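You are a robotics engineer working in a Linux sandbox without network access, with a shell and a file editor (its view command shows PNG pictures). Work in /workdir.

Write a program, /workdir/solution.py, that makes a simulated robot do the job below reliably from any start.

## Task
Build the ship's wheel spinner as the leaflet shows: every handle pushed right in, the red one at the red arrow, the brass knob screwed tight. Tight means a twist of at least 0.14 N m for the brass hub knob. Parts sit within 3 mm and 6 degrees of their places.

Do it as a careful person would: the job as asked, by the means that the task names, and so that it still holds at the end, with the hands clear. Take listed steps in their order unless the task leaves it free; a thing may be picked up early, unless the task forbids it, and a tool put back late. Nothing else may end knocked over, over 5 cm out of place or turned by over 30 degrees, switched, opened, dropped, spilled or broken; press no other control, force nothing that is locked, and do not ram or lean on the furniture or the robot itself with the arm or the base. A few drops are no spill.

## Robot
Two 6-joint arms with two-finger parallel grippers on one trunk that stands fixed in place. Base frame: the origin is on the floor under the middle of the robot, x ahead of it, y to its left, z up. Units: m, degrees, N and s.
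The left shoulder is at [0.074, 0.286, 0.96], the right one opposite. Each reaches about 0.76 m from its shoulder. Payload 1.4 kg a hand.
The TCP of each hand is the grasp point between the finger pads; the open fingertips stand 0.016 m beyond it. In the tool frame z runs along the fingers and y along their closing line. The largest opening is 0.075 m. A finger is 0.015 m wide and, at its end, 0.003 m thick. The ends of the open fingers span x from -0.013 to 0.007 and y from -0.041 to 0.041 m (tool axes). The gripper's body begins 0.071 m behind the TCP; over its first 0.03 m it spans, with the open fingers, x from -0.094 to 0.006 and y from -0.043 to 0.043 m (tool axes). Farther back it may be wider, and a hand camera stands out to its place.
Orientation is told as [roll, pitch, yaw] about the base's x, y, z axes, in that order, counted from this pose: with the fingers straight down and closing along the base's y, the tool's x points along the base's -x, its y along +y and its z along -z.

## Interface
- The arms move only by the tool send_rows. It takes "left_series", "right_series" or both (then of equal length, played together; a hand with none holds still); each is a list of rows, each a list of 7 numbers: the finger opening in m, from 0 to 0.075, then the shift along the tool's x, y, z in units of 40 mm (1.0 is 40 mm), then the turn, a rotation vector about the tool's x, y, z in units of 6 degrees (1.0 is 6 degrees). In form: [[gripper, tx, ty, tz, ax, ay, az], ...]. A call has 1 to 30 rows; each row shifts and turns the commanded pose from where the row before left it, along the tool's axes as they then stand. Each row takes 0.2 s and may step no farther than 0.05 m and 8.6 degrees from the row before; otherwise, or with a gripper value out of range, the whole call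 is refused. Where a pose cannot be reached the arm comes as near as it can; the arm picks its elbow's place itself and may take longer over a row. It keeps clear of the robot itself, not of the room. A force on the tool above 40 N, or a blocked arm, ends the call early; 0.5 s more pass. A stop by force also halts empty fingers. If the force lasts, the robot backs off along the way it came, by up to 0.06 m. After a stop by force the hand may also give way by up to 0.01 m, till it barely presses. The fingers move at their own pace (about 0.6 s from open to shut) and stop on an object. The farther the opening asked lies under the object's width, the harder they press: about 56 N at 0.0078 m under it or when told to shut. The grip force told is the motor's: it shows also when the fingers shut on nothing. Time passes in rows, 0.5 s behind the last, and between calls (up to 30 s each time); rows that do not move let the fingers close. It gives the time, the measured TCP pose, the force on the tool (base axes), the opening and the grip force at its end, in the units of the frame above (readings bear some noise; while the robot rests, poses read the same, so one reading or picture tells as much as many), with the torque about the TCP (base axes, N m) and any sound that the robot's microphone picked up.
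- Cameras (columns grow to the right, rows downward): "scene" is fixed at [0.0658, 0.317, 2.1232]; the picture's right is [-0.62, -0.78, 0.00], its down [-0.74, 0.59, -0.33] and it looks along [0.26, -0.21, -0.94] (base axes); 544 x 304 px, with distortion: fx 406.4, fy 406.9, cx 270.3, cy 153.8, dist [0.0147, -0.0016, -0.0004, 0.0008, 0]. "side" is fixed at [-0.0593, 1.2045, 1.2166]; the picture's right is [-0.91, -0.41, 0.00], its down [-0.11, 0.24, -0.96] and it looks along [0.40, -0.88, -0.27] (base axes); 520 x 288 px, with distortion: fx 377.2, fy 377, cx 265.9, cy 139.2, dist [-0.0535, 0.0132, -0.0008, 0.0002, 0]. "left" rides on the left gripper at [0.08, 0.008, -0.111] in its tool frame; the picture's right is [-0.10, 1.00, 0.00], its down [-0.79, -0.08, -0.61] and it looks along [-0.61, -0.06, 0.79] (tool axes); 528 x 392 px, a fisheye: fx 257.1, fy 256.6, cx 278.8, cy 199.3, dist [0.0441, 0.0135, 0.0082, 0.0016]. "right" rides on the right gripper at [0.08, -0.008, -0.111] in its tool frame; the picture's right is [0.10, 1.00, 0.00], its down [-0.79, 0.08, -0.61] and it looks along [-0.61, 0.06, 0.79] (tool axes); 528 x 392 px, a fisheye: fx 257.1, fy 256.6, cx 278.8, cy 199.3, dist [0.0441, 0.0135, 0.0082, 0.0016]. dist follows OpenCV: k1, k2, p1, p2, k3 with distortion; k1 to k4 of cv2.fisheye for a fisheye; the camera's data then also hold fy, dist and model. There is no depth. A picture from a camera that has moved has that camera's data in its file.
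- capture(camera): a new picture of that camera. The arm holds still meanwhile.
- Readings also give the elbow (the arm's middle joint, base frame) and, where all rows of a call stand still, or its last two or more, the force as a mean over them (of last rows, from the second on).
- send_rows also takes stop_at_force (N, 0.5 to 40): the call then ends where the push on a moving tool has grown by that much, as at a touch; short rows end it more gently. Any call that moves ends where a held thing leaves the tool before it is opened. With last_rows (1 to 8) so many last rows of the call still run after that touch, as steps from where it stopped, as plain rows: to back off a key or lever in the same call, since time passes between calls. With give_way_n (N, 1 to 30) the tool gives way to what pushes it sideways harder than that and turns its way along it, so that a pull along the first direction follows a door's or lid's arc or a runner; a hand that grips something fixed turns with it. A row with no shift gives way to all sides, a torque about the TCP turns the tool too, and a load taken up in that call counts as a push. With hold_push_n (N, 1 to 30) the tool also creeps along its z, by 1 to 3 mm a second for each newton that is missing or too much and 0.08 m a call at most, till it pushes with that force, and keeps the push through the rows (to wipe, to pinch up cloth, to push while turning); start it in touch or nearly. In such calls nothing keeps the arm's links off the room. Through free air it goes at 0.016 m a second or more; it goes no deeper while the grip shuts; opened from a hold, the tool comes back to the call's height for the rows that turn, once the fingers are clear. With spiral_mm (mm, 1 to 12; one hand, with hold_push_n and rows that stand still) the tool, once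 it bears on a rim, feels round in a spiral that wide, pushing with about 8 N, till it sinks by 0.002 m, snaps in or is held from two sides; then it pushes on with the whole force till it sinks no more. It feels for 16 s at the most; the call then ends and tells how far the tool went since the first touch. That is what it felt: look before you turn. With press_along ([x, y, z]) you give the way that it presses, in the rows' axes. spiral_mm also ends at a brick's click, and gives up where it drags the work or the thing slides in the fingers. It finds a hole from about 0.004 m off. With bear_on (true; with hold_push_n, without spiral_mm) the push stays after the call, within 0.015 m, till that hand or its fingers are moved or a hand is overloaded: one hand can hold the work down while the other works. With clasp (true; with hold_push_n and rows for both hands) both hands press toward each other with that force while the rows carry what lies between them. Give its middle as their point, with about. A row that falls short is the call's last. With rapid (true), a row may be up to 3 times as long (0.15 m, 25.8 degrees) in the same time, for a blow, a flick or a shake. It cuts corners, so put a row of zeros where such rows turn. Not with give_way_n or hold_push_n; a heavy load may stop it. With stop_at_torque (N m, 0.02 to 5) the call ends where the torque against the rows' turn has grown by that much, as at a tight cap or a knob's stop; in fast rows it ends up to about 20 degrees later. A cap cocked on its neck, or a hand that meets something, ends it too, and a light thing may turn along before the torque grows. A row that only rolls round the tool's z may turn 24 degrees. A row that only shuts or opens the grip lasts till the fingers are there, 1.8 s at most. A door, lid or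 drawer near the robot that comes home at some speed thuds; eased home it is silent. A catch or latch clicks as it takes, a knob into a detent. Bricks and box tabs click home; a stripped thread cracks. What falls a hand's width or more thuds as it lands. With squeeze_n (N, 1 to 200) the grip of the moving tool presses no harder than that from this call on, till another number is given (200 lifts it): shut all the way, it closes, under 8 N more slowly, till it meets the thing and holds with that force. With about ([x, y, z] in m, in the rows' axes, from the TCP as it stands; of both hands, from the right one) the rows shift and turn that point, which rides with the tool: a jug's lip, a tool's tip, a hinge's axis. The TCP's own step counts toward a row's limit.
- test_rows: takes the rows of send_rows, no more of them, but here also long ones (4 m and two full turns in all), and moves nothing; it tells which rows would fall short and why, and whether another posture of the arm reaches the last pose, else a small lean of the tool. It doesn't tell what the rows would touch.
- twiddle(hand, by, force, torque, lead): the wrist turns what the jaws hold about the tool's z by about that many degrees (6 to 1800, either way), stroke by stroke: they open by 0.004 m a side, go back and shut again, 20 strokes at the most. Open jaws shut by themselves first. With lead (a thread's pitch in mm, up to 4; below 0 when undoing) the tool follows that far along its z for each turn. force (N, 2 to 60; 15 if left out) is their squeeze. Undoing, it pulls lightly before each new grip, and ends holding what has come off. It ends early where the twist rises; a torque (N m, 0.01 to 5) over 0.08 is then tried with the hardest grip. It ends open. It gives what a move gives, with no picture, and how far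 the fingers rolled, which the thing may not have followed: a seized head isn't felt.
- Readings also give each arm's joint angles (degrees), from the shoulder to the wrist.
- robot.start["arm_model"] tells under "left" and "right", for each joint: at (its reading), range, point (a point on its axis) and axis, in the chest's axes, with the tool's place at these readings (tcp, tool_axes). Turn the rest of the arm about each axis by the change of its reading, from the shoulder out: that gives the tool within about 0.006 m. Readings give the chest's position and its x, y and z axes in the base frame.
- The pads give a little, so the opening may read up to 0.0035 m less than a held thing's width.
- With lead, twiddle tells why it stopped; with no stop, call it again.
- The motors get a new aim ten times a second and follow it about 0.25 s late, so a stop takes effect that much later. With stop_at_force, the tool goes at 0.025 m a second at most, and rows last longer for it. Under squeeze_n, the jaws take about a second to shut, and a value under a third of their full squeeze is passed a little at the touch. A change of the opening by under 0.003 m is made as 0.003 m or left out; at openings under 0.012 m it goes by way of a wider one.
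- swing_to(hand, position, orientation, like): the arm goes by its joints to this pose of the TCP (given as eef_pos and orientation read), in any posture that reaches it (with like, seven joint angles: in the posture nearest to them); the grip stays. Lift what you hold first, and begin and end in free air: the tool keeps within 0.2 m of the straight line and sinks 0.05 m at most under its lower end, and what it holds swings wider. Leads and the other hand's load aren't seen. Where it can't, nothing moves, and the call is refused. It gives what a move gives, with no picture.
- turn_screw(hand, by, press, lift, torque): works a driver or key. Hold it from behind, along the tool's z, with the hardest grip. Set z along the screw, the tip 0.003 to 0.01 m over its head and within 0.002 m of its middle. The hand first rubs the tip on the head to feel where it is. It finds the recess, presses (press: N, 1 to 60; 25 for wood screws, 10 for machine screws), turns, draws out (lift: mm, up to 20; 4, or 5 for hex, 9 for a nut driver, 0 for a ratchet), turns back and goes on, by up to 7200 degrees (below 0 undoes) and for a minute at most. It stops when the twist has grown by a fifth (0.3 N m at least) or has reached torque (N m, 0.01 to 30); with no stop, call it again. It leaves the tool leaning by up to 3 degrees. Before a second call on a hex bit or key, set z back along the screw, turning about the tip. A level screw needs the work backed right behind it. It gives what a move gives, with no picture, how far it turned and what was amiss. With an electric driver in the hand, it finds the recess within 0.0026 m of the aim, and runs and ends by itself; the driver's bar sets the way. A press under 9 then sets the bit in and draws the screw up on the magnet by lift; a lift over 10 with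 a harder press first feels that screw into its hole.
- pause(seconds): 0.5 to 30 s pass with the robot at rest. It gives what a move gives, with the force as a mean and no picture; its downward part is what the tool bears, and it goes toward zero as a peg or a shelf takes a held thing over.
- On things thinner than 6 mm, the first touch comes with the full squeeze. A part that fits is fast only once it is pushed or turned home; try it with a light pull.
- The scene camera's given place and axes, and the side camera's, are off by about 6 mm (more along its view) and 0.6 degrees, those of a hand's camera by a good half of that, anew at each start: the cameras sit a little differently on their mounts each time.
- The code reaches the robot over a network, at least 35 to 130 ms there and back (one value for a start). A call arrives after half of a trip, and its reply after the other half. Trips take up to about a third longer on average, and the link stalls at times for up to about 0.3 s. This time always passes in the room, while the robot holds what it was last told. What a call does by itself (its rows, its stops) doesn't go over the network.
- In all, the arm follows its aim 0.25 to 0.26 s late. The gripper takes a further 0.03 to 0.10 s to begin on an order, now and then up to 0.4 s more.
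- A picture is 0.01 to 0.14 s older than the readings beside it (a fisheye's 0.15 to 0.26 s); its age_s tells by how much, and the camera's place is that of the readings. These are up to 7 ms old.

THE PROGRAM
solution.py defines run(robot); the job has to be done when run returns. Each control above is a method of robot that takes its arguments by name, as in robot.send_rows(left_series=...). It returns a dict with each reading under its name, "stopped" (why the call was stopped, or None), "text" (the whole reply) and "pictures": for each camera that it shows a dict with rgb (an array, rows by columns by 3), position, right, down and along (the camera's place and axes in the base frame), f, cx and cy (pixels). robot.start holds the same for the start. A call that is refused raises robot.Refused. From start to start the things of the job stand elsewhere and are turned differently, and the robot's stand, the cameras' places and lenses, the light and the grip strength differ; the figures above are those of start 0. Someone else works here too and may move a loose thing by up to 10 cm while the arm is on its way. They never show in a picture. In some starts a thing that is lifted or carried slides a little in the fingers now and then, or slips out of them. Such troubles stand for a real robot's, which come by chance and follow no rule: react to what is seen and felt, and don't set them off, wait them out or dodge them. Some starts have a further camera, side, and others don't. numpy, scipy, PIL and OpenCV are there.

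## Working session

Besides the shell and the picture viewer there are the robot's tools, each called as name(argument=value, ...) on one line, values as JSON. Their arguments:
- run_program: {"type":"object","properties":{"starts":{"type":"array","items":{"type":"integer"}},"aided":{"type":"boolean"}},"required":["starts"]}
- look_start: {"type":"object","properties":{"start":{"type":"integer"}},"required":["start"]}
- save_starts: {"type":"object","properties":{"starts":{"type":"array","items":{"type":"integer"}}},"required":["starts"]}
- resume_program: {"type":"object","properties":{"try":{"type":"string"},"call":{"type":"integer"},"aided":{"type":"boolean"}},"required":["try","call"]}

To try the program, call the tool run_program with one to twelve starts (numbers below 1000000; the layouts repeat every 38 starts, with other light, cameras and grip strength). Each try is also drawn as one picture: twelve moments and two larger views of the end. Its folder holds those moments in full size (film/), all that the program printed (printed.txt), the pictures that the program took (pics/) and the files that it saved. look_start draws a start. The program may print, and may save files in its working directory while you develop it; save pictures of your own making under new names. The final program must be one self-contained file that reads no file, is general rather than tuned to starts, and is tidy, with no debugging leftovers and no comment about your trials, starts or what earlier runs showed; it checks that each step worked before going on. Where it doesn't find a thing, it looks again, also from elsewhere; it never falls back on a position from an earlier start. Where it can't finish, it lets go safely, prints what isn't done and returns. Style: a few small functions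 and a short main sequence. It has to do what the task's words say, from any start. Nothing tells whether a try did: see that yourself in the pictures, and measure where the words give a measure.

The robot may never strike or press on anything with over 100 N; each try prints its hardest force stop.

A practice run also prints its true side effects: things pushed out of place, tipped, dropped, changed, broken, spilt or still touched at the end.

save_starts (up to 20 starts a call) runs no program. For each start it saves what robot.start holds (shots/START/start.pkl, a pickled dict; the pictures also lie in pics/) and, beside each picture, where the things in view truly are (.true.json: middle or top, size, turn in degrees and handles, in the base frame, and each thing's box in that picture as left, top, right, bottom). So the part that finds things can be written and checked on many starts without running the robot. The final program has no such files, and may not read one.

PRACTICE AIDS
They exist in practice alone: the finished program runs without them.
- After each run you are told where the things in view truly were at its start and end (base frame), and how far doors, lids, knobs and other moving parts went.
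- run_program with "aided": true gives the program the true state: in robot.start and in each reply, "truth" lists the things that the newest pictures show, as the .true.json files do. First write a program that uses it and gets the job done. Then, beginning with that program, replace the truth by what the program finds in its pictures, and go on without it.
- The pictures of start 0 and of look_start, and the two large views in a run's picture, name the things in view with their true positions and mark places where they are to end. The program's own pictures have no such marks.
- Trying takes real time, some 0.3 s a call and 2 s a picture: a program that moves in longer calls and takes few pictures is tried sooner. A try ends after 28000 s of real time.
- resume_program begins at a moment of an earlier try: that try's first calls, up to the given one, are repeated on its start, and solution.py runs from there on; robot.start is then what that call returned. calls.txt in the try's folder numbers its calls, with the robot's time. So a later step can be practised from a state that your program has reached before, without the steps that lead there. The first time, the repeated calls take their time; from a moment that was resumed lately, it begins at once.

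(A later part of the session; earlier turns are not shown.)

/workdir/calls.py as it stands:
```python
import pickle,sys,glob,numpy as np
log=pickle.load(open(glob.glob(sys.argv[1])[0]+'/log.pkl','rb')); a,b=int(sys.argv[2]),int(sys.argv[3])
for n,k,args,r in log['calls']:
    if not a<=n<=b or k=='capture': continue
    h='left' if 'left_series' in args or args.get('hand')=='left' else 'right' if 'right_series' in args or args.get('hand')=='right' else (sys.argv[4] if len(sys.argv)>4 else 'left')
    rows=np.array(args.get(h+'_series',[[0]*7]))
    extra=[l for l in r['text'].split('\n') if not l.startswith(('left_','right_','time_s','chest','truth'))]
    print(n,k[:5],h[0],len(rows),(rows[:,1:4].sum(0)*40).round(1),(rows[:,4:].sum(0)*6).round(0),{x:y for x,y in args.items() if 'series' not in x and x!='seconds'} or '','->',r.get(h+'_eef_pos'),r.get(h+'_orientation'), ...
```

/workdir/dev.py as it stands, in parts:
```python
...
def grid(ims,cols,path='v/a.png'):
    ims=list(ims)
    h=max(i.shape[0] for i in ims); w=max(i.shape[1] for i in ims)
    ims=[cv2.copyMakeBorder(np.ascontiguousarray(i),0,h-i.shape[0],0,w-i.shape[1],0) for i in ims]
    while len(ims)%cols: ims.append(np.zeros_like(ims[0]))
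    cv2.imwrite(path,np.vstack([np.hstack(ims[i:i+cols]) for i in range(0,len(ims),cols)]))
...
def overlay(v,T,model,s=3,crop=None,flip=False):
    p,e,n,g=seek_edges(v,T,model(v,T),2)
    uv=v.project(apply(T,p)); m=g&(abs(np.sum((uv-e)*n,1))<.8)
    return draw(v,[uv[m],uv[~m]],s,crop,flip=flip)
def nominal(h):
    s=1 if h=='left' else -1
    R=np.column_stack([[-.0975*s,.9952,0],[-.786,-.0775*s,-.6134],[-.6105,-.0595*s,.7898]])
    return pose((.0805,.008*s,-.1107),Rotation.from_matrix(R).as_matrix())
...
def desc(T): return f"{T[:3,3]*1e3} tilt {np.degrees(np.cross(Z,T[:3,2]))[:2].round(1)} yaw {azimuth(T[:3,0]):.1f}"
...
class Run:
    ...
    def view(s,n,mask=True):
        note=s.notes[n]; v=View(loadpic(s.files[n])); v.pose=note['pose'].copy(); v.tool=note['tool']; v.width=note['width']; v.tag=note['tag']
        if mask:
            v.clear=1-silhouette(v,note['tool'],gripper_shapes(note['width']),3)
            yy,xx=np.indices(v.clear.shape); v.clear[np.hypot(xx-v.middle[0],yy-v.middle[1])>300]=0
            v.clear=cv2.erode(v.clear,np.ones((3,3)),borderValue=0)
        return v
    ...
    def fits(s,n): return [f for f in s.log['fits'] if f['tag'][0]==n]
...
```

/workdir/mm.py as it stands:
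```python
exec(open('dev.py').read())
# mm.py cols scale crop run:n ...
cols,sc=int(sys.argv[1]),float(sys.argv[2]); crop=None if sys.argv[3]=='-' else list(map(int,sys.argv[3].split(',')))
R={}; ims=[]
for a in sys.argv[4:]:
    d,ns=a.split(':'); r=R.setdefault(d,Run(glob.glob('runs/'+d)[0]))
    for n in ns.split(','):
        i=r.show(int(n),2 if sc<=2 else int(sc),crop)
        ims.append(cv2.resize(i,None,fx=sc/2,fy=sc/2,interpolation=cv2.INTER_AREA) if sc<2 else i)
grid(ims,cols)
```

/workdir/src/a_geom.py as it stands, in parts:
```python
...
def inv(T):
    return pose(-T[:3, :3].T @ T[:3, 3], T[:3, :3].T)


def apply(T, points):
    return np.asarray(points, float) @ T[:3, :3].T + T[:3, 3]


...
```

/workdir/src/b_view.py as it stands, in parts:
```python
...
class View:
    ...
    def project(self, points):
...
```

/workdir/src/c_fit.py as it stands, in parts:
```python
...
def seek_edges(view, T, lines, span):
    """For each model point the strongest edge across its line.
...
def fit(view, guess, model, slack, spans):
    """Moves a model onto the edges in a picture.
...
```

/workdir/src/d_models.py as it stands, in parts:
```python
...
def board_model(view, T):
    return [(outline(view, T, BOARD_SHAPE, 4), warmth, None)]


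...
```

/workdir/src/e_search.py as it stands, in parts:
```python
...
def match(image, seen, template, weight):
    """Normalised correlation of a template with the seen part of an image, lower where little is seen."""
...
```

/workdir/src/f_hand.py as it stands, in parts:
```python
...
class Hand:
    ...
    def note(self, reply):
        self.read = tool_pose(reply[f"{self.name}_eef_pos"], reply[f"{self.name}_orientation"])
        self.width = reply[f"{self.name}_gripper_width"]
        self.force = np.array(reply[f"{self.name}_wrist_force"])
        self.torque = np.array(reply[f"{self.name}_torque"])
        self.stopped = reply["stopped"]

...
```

View /workdir/v/a.png

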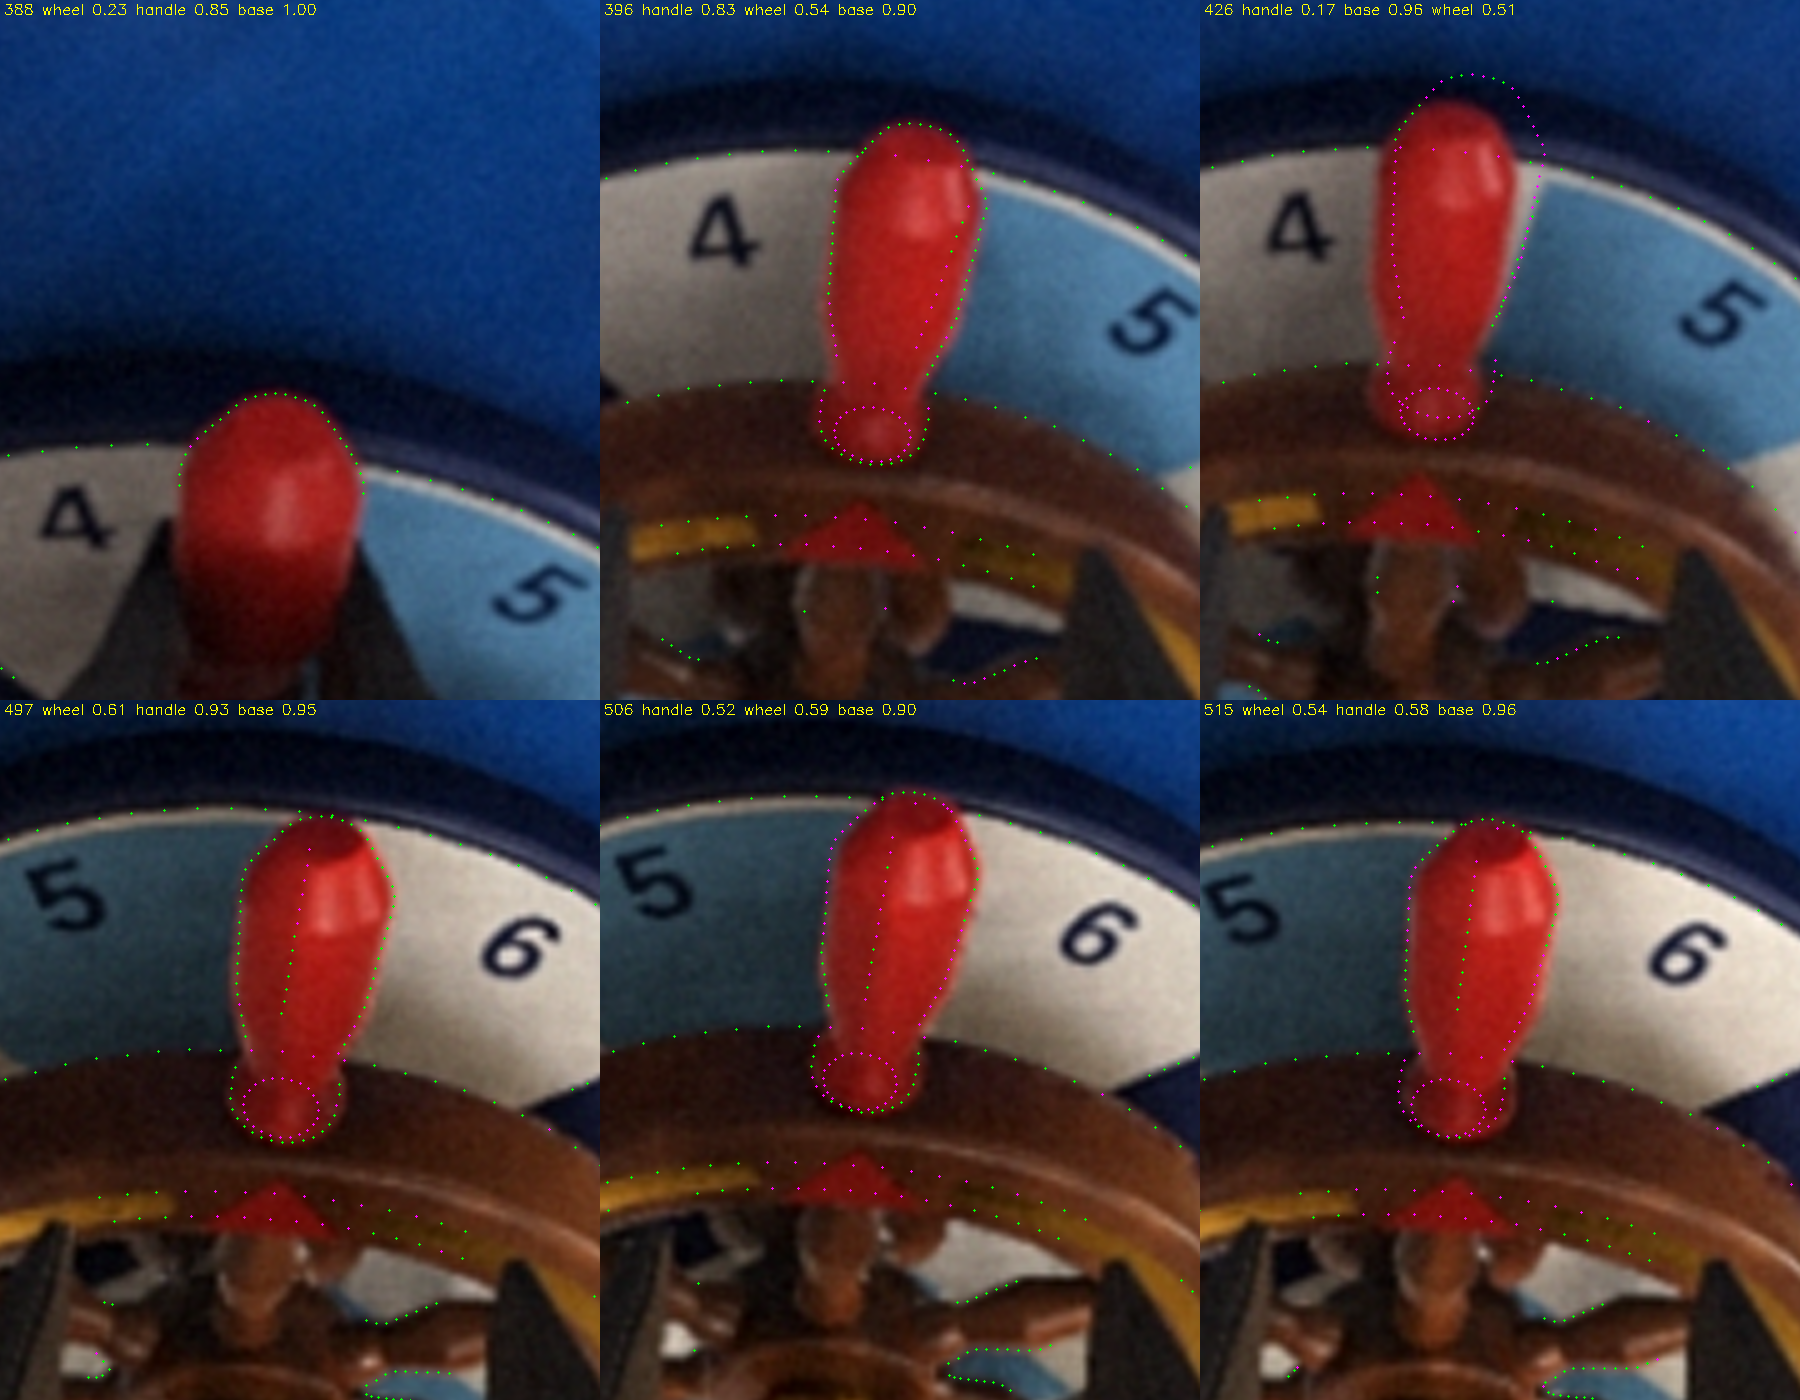

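```bash
cd /workdir; python3 calls.py runs/023_start4 272 292 left 0; cat > k2.py <<'E'
exec(open('dev.py').read())
import re
r=Run(sys.argv[1])
L=[int(m[1]) for m in (re.match(r'#(\d+) +knob height',l) for l in open(sys.argv[1]+'/log.txt')) if m]
for n in L[::2]:
    f=max([f for f in r.fits(n) if f['model']=='wheel_model'],key=lambda f:f['q']); note=r.notes[n]
    tool=f['pose']@inv(note['mount']); W=f['T']
    print(n,(apply(inv(tool),apply(W,[0,0,.018]))*1e3).round(1),[(t['centre'][:2],t['yaw']) for t in note['truth'] if t['name'].startswith('numb')], desc(note['tool']@inv(note['read'])).split('tilt')[1])
print(desc(inv(note['mount'])@nominal('left')))
E
python3 k2.py runs/023_start4; python3 k2.py runs/023_start0 | tail -5; python3 mm.py 2 1.6 - 023_start0:323,327,436 023_start4:285
```

```text
272 send_ l 1 [ 2.3  3.8 -0.7] [-1.  0. -1.]  -> [0.4417, 0.1666, 0.852] [1.1, -8.0, 29.8] [5.2, -2.8, -1.3] [-0.04, -0.04, -0.03] 0.0432 
273 send_ l 3 [0. 0. 0.] [-0.  0. -0.]  -> [0.4413, 0.167, 0.8519] [1.2, -8.1, 30.1] [6.6, -3.5, -0.2] [0.21, 0.29, -0.04] 0.0306 
274 send_ l 20 [-0.3  2.   0. ] [17.  0. 99.] {'stop_at_torque': 0.2} -> [0.442, 0.1685, 0.8516] [-1.6, -8.8, -68.7] [5.5, -2.1, 0.0] [0.01, -0.04, 0.09] 0.0306 
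275 send_ l 3 [0. 0. 0.] [-0. -0. -0.]  -> [0.4419, 0.1686, 0.8513] [-1.7, -8.7, -68.6] [-0.3, -0.5, 0.0] [-0.03, -0.02, -0.01] 0.0428 
276 send_ l 15 [ 0.2 -1.9 -0.1] [-17.  -0. -97.]  -> [0.4404, 0.1663, 0.8526] [0.9, -8.0, 28.5] [7.2, -2.2, -0.7] [-0.02, 0.05, -0.07] 0.0428 
277 pause l 1 [0 0 0] [0 0 0]  -> [0.4394, 0.1665, 0.8514] [1.0, -7.8, 28.4] [3.3, -1.3, -0.6] [-0.02, 0.0, -0.06] 0.0428 
279 send_ l 1 [-3.3  2.2  0.5] [-0. -0. -1.]  -> [0.4421, 0.1705, 0.8529] [1.1, -8.1, 29.6] [-3.1, 0.5, -0.3] [-0.03, -0.02, 0.0] 0.0428 
280 send_ l 3 [0. 0. 0.] [0. 0. 0.]  -> [0.4421, 0.171, 0.8531] [1.2, -8.1, 29.9] [0.8, -0.6, 0.5] [0.11, -0.02, -0.02] 0.0309 
281 send_ l 20 [-0.9  0.9  0.1] [17. -0. 98.] {'stop_at_torque': 0.2} -> [0.4424, 0.1694, 0.8527] [-1.7, -9.3, -68.9] [0.1, -0.4, 0.2] [0.16, -0.08, 0.07] 0.0309 
282 send_ l 3 [0. 0. 0.] [-0.  0.  0.]  -> [0.4424, 0.1699, 0.8532] [-1.9, -9.2, -69.0] [-5.1, 0.8, -0.8] [0.03, -0.04, 0.04] 0.0428 
283 send_ l 15 [ 1.2 -0.2  1.7] [-17.   0. -98.]  -> [0.4407, 0.1702, 0.8497] [1.2, -8.1, 28.7] [2.6, -0.8, -2.1] [-0.09, -0.06, -0.07] 0.0428 
284 pause l 1 [0 0 0] [0 0 0]  -> [0.4409, 0.1707, 0.8497] [1.1, -8.1, 28.9] [2.2, -1.5, -0.9] [-0.02, -0.06, -0.02] 0.0428 
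286 send_ l 3 [0. 0. 0.] [-0.  0.  0.]  -> [0.4411, 0.1707, 0.8497] [1.1, -8.0, 29.1] [1.5, -1.4, -0.1] [0.23, 0.03, -0.07] 0.0306 
287 send_ l 20 [-0.9  2.   0.1] [17. -0. 99.] {'stop_at_torque': 0.2} -> [0.4423, 0.1717, 0.8492] [-1.8, -9.3, -69.8] [-8.9, 2.4, 0.7] [-0.08, -0.38, 0.07] 0.0306 
288 send_ l 3 [0. 0. 0.] [-0. -0. -0.]  -> [0.4423, 0.1715, 0.849] [-1.9, -9.3, -69.7] [0.5, 0.1, -0.3] [0.0, 0.02, 0.01] 0.0435 
289 send_ l 15 [ 0.3 -1.8 -2.2] [-17.   0. -98.]  -> [0.4398, 0.1712, 0.8515] [1.4, -8.2, 28.5] [-2.9, 1.5, -2.5] [-0.1, -0.05, -0.04] 0.0435 
290 pause l 1 [0 0 0] [0 0 0]  -> [0.44, 0.1711, 0.8518] [1.3, -8.2, 28.5] [-1.3, 0.1, -1.4] [-0.07, -0.03, -0.04] 0.0435 
292 send_ l 3 [0. 0. 0.] [ 0. -0. -0.]  -> [0.4398, 0.1717, 0.8519] [1.3, -8.3, 28.7] [-4.5, 1.6, 0.0] [0.02, -0.09, -0.06] 0.0303 
257 [-2.1  3.  11. ] [([0.44, 0.158], 17.0)]  [ 0.1 -2.3] yaw -0.0
271 [ 3.   4.1 11.6] [([0.44, 0.165], 12.0)]  [-0.  -2.3] yaw 0.0
285 [ 0.6 -0.6 10.5] [([0.441, 0.168], 11.0)]  [-0.1 -2.2] yaw 0.0
297 [-0.6  5.5 13. ] [([0.441, 0.175], 7.0)]  [-0.1 -2.1] yaw 0.0
310 [-2.   5.4 11.2] [([0.441, 0.18], 5.0)]  [-0.1 -2.1] yaw 0.0
324 [-2.5  4.6 10.4] [([0.44, 0.188], 0.0)]  [-0.  -2.2] yaw 0.0
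338 [-0.7  2.6 10.1] [([0.44, 0.194], -4.0)]  [ 0.1 -2.1] yaw -0.0
351 [-0.1  1.2  4.6] [([0.44, 0.198], -7.0)]  [-0.1 -2.1] yaw 0.0
364 [-3.   4.1  7.4] [([0.438, 0.205], -11.0)]  [ 0.1 -2. ] yaw -0.0
378 [-0.4  1.2  5.4] [([0.437, 0.207], -13.0)]  [-0. -2.] yaw 0.0
391 [-0.5 -1.1  1.9] [([0.436, 0.207], -13.0)]  [ 0. -2.] yaw 0.0
403 [-1.3  2.9  4.9] [([0.435, 0.207], -14.0)]  [-0. -2.] yaw 0.0
[-3.8093 -0.2949  3.871 ] tilt [0.  0.2] yaw 0.1
280 [-0.5  3.3  5.7] [([0.517, 0.094], -84.0)]  [4.4 2.2] yaw 0.1
293 [-1.2  2.4  5.1] [([0.517, 0.093], -84.0)]  [4.4 2.1] yaw 0.1
306 [-3.  -0.5  2.3] [([0.517, 0.092], -84.0)]  [4.3 2.2] yaw 0.1
318 [-1.6  0.6  3.7] [([0.517, 0.092], -84.0)]  [4.3 2.2] yaw 0.1
[0.2414 0.1178 2.3724] tilt [ 0.  -0.1] yaw -0.1
```

View /workdir/v/a.png

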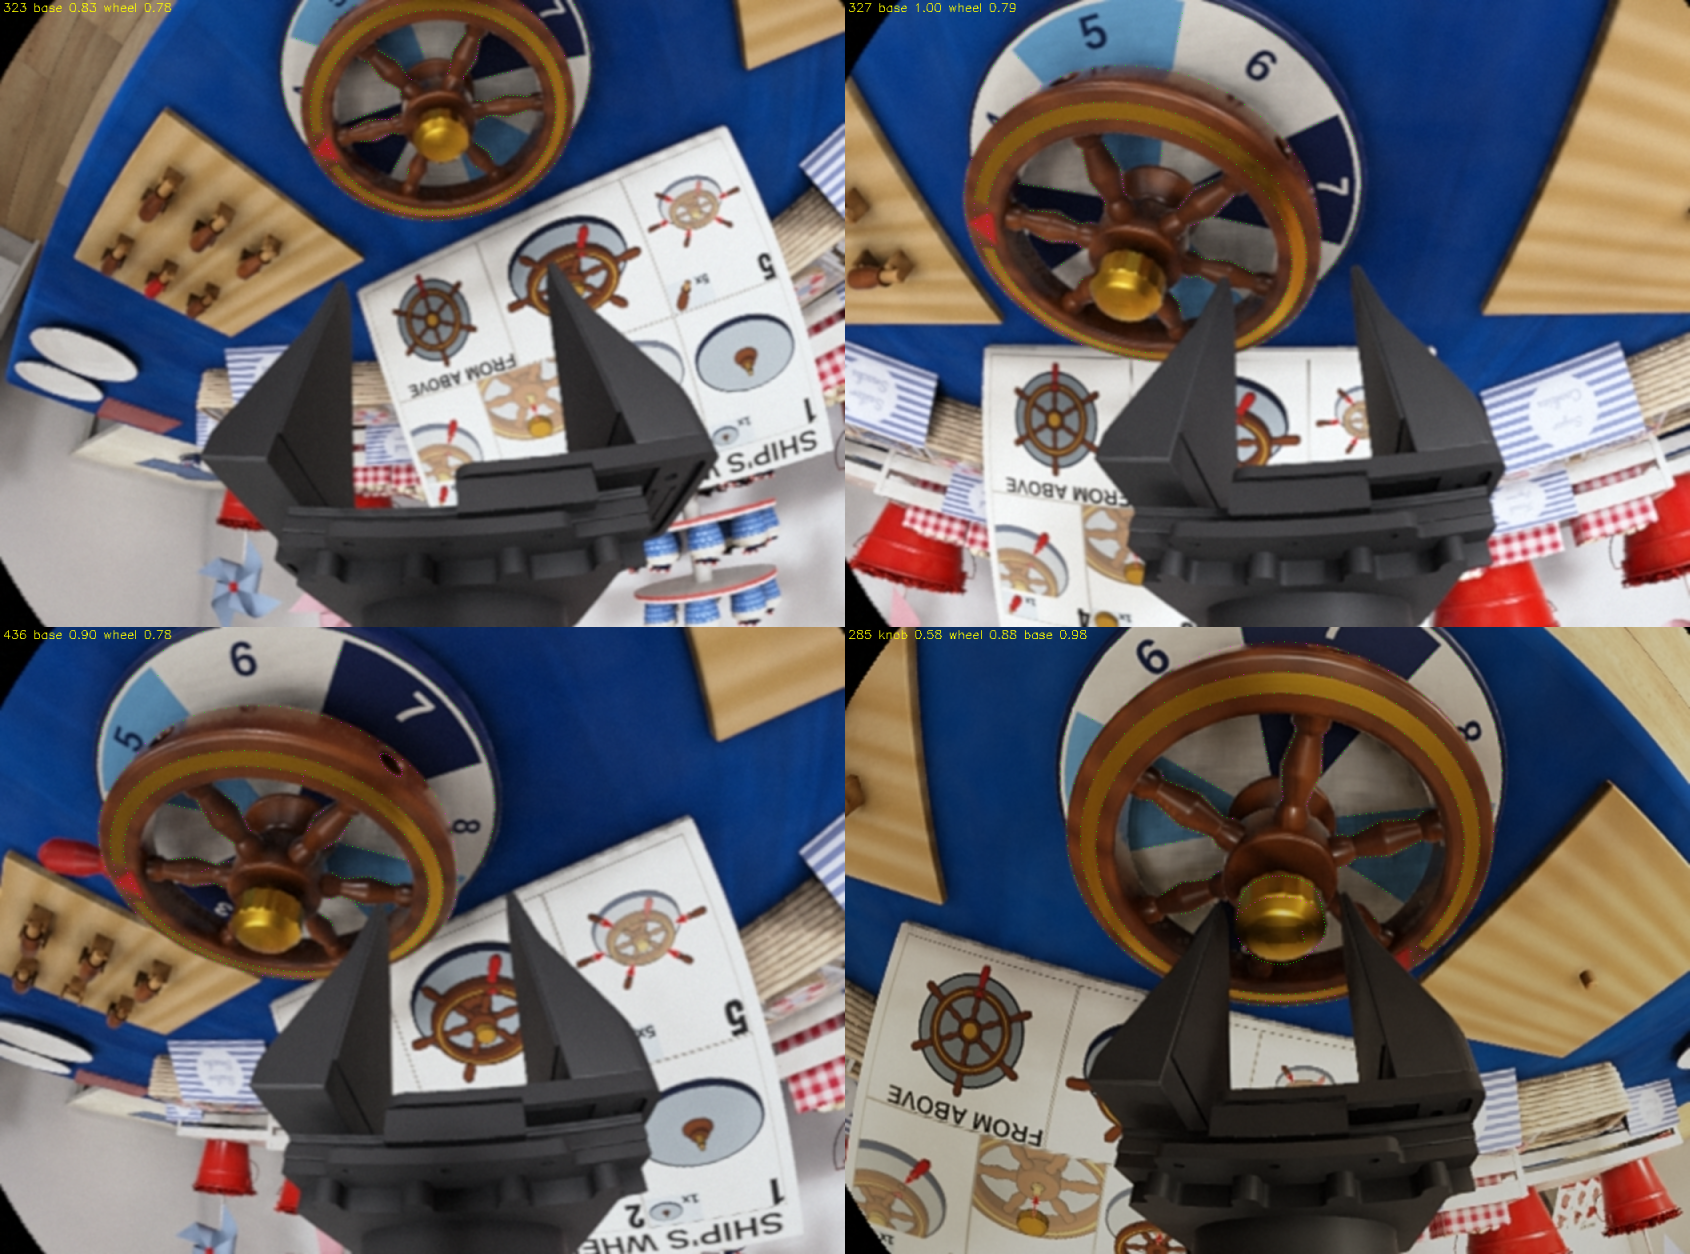

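```bash
cd /workdir; cat > k3.py <<'E'
exec(open('dev.py').read())
r=Run('runs/023_start4'); v=r.view(64); f=max(r.fits(64),key=lambda f:f['q']); v.pose=f['pose']
T=f['T']; p,e,n,g=seek_edges(v,T,board_model(v,T),3)
for P,miss,gg in list(zip(p,np.sum((v.project(apply(T,p))-e)*n,1),g))[::6]: print((P*1e3).round(0),round(miss,1),gg,end=' | ')
T2,q=fit(v,f['guess'],board_model,[.015,.015,.0005,.1,.1,8],(16,12,8,5,3,2,2)); print(desc(T2),q,desc(f['guess']))
grid([overlay(v,T,board_model,3,(0,0,280,230)),overlay(v,T2,board_model,3,(0,0,280,230))],2)
E
python3 k3.py
```

```text
[120. 135.   0.] -0.3 True | [ 88. 135.   0.] 0.0 True | [ 57. 135.   0.] 0.1 True | [ 25. 135.   0.] 0.1 True | [ -7. 135.   0.] -0.1 True | [-38. 135.   0.] 0.1 True | [-70. 135.   0.] -0.1 True | [-102.  135.    0.] 0.1 True | [-120.  135.   -9.] -0.8 True | [-120.  116.   -9.] 0.0 True | [-120.   97.   -9.] 0.1 True | [-120.   78.   -9.] 0.2 True | [120.  56.   0.] -1.5 True | [120.  90.   0.] -0.6 True | [120. 124.   0.] 0.4 True | [ 454.9846 -154.4998  768.9957] tilt [-0.  0.] yaw -2.0 0.7529411764705882 [ 462.2168 -158.1581  769.    ] tilt [0. 0.] yaw -0.7
```

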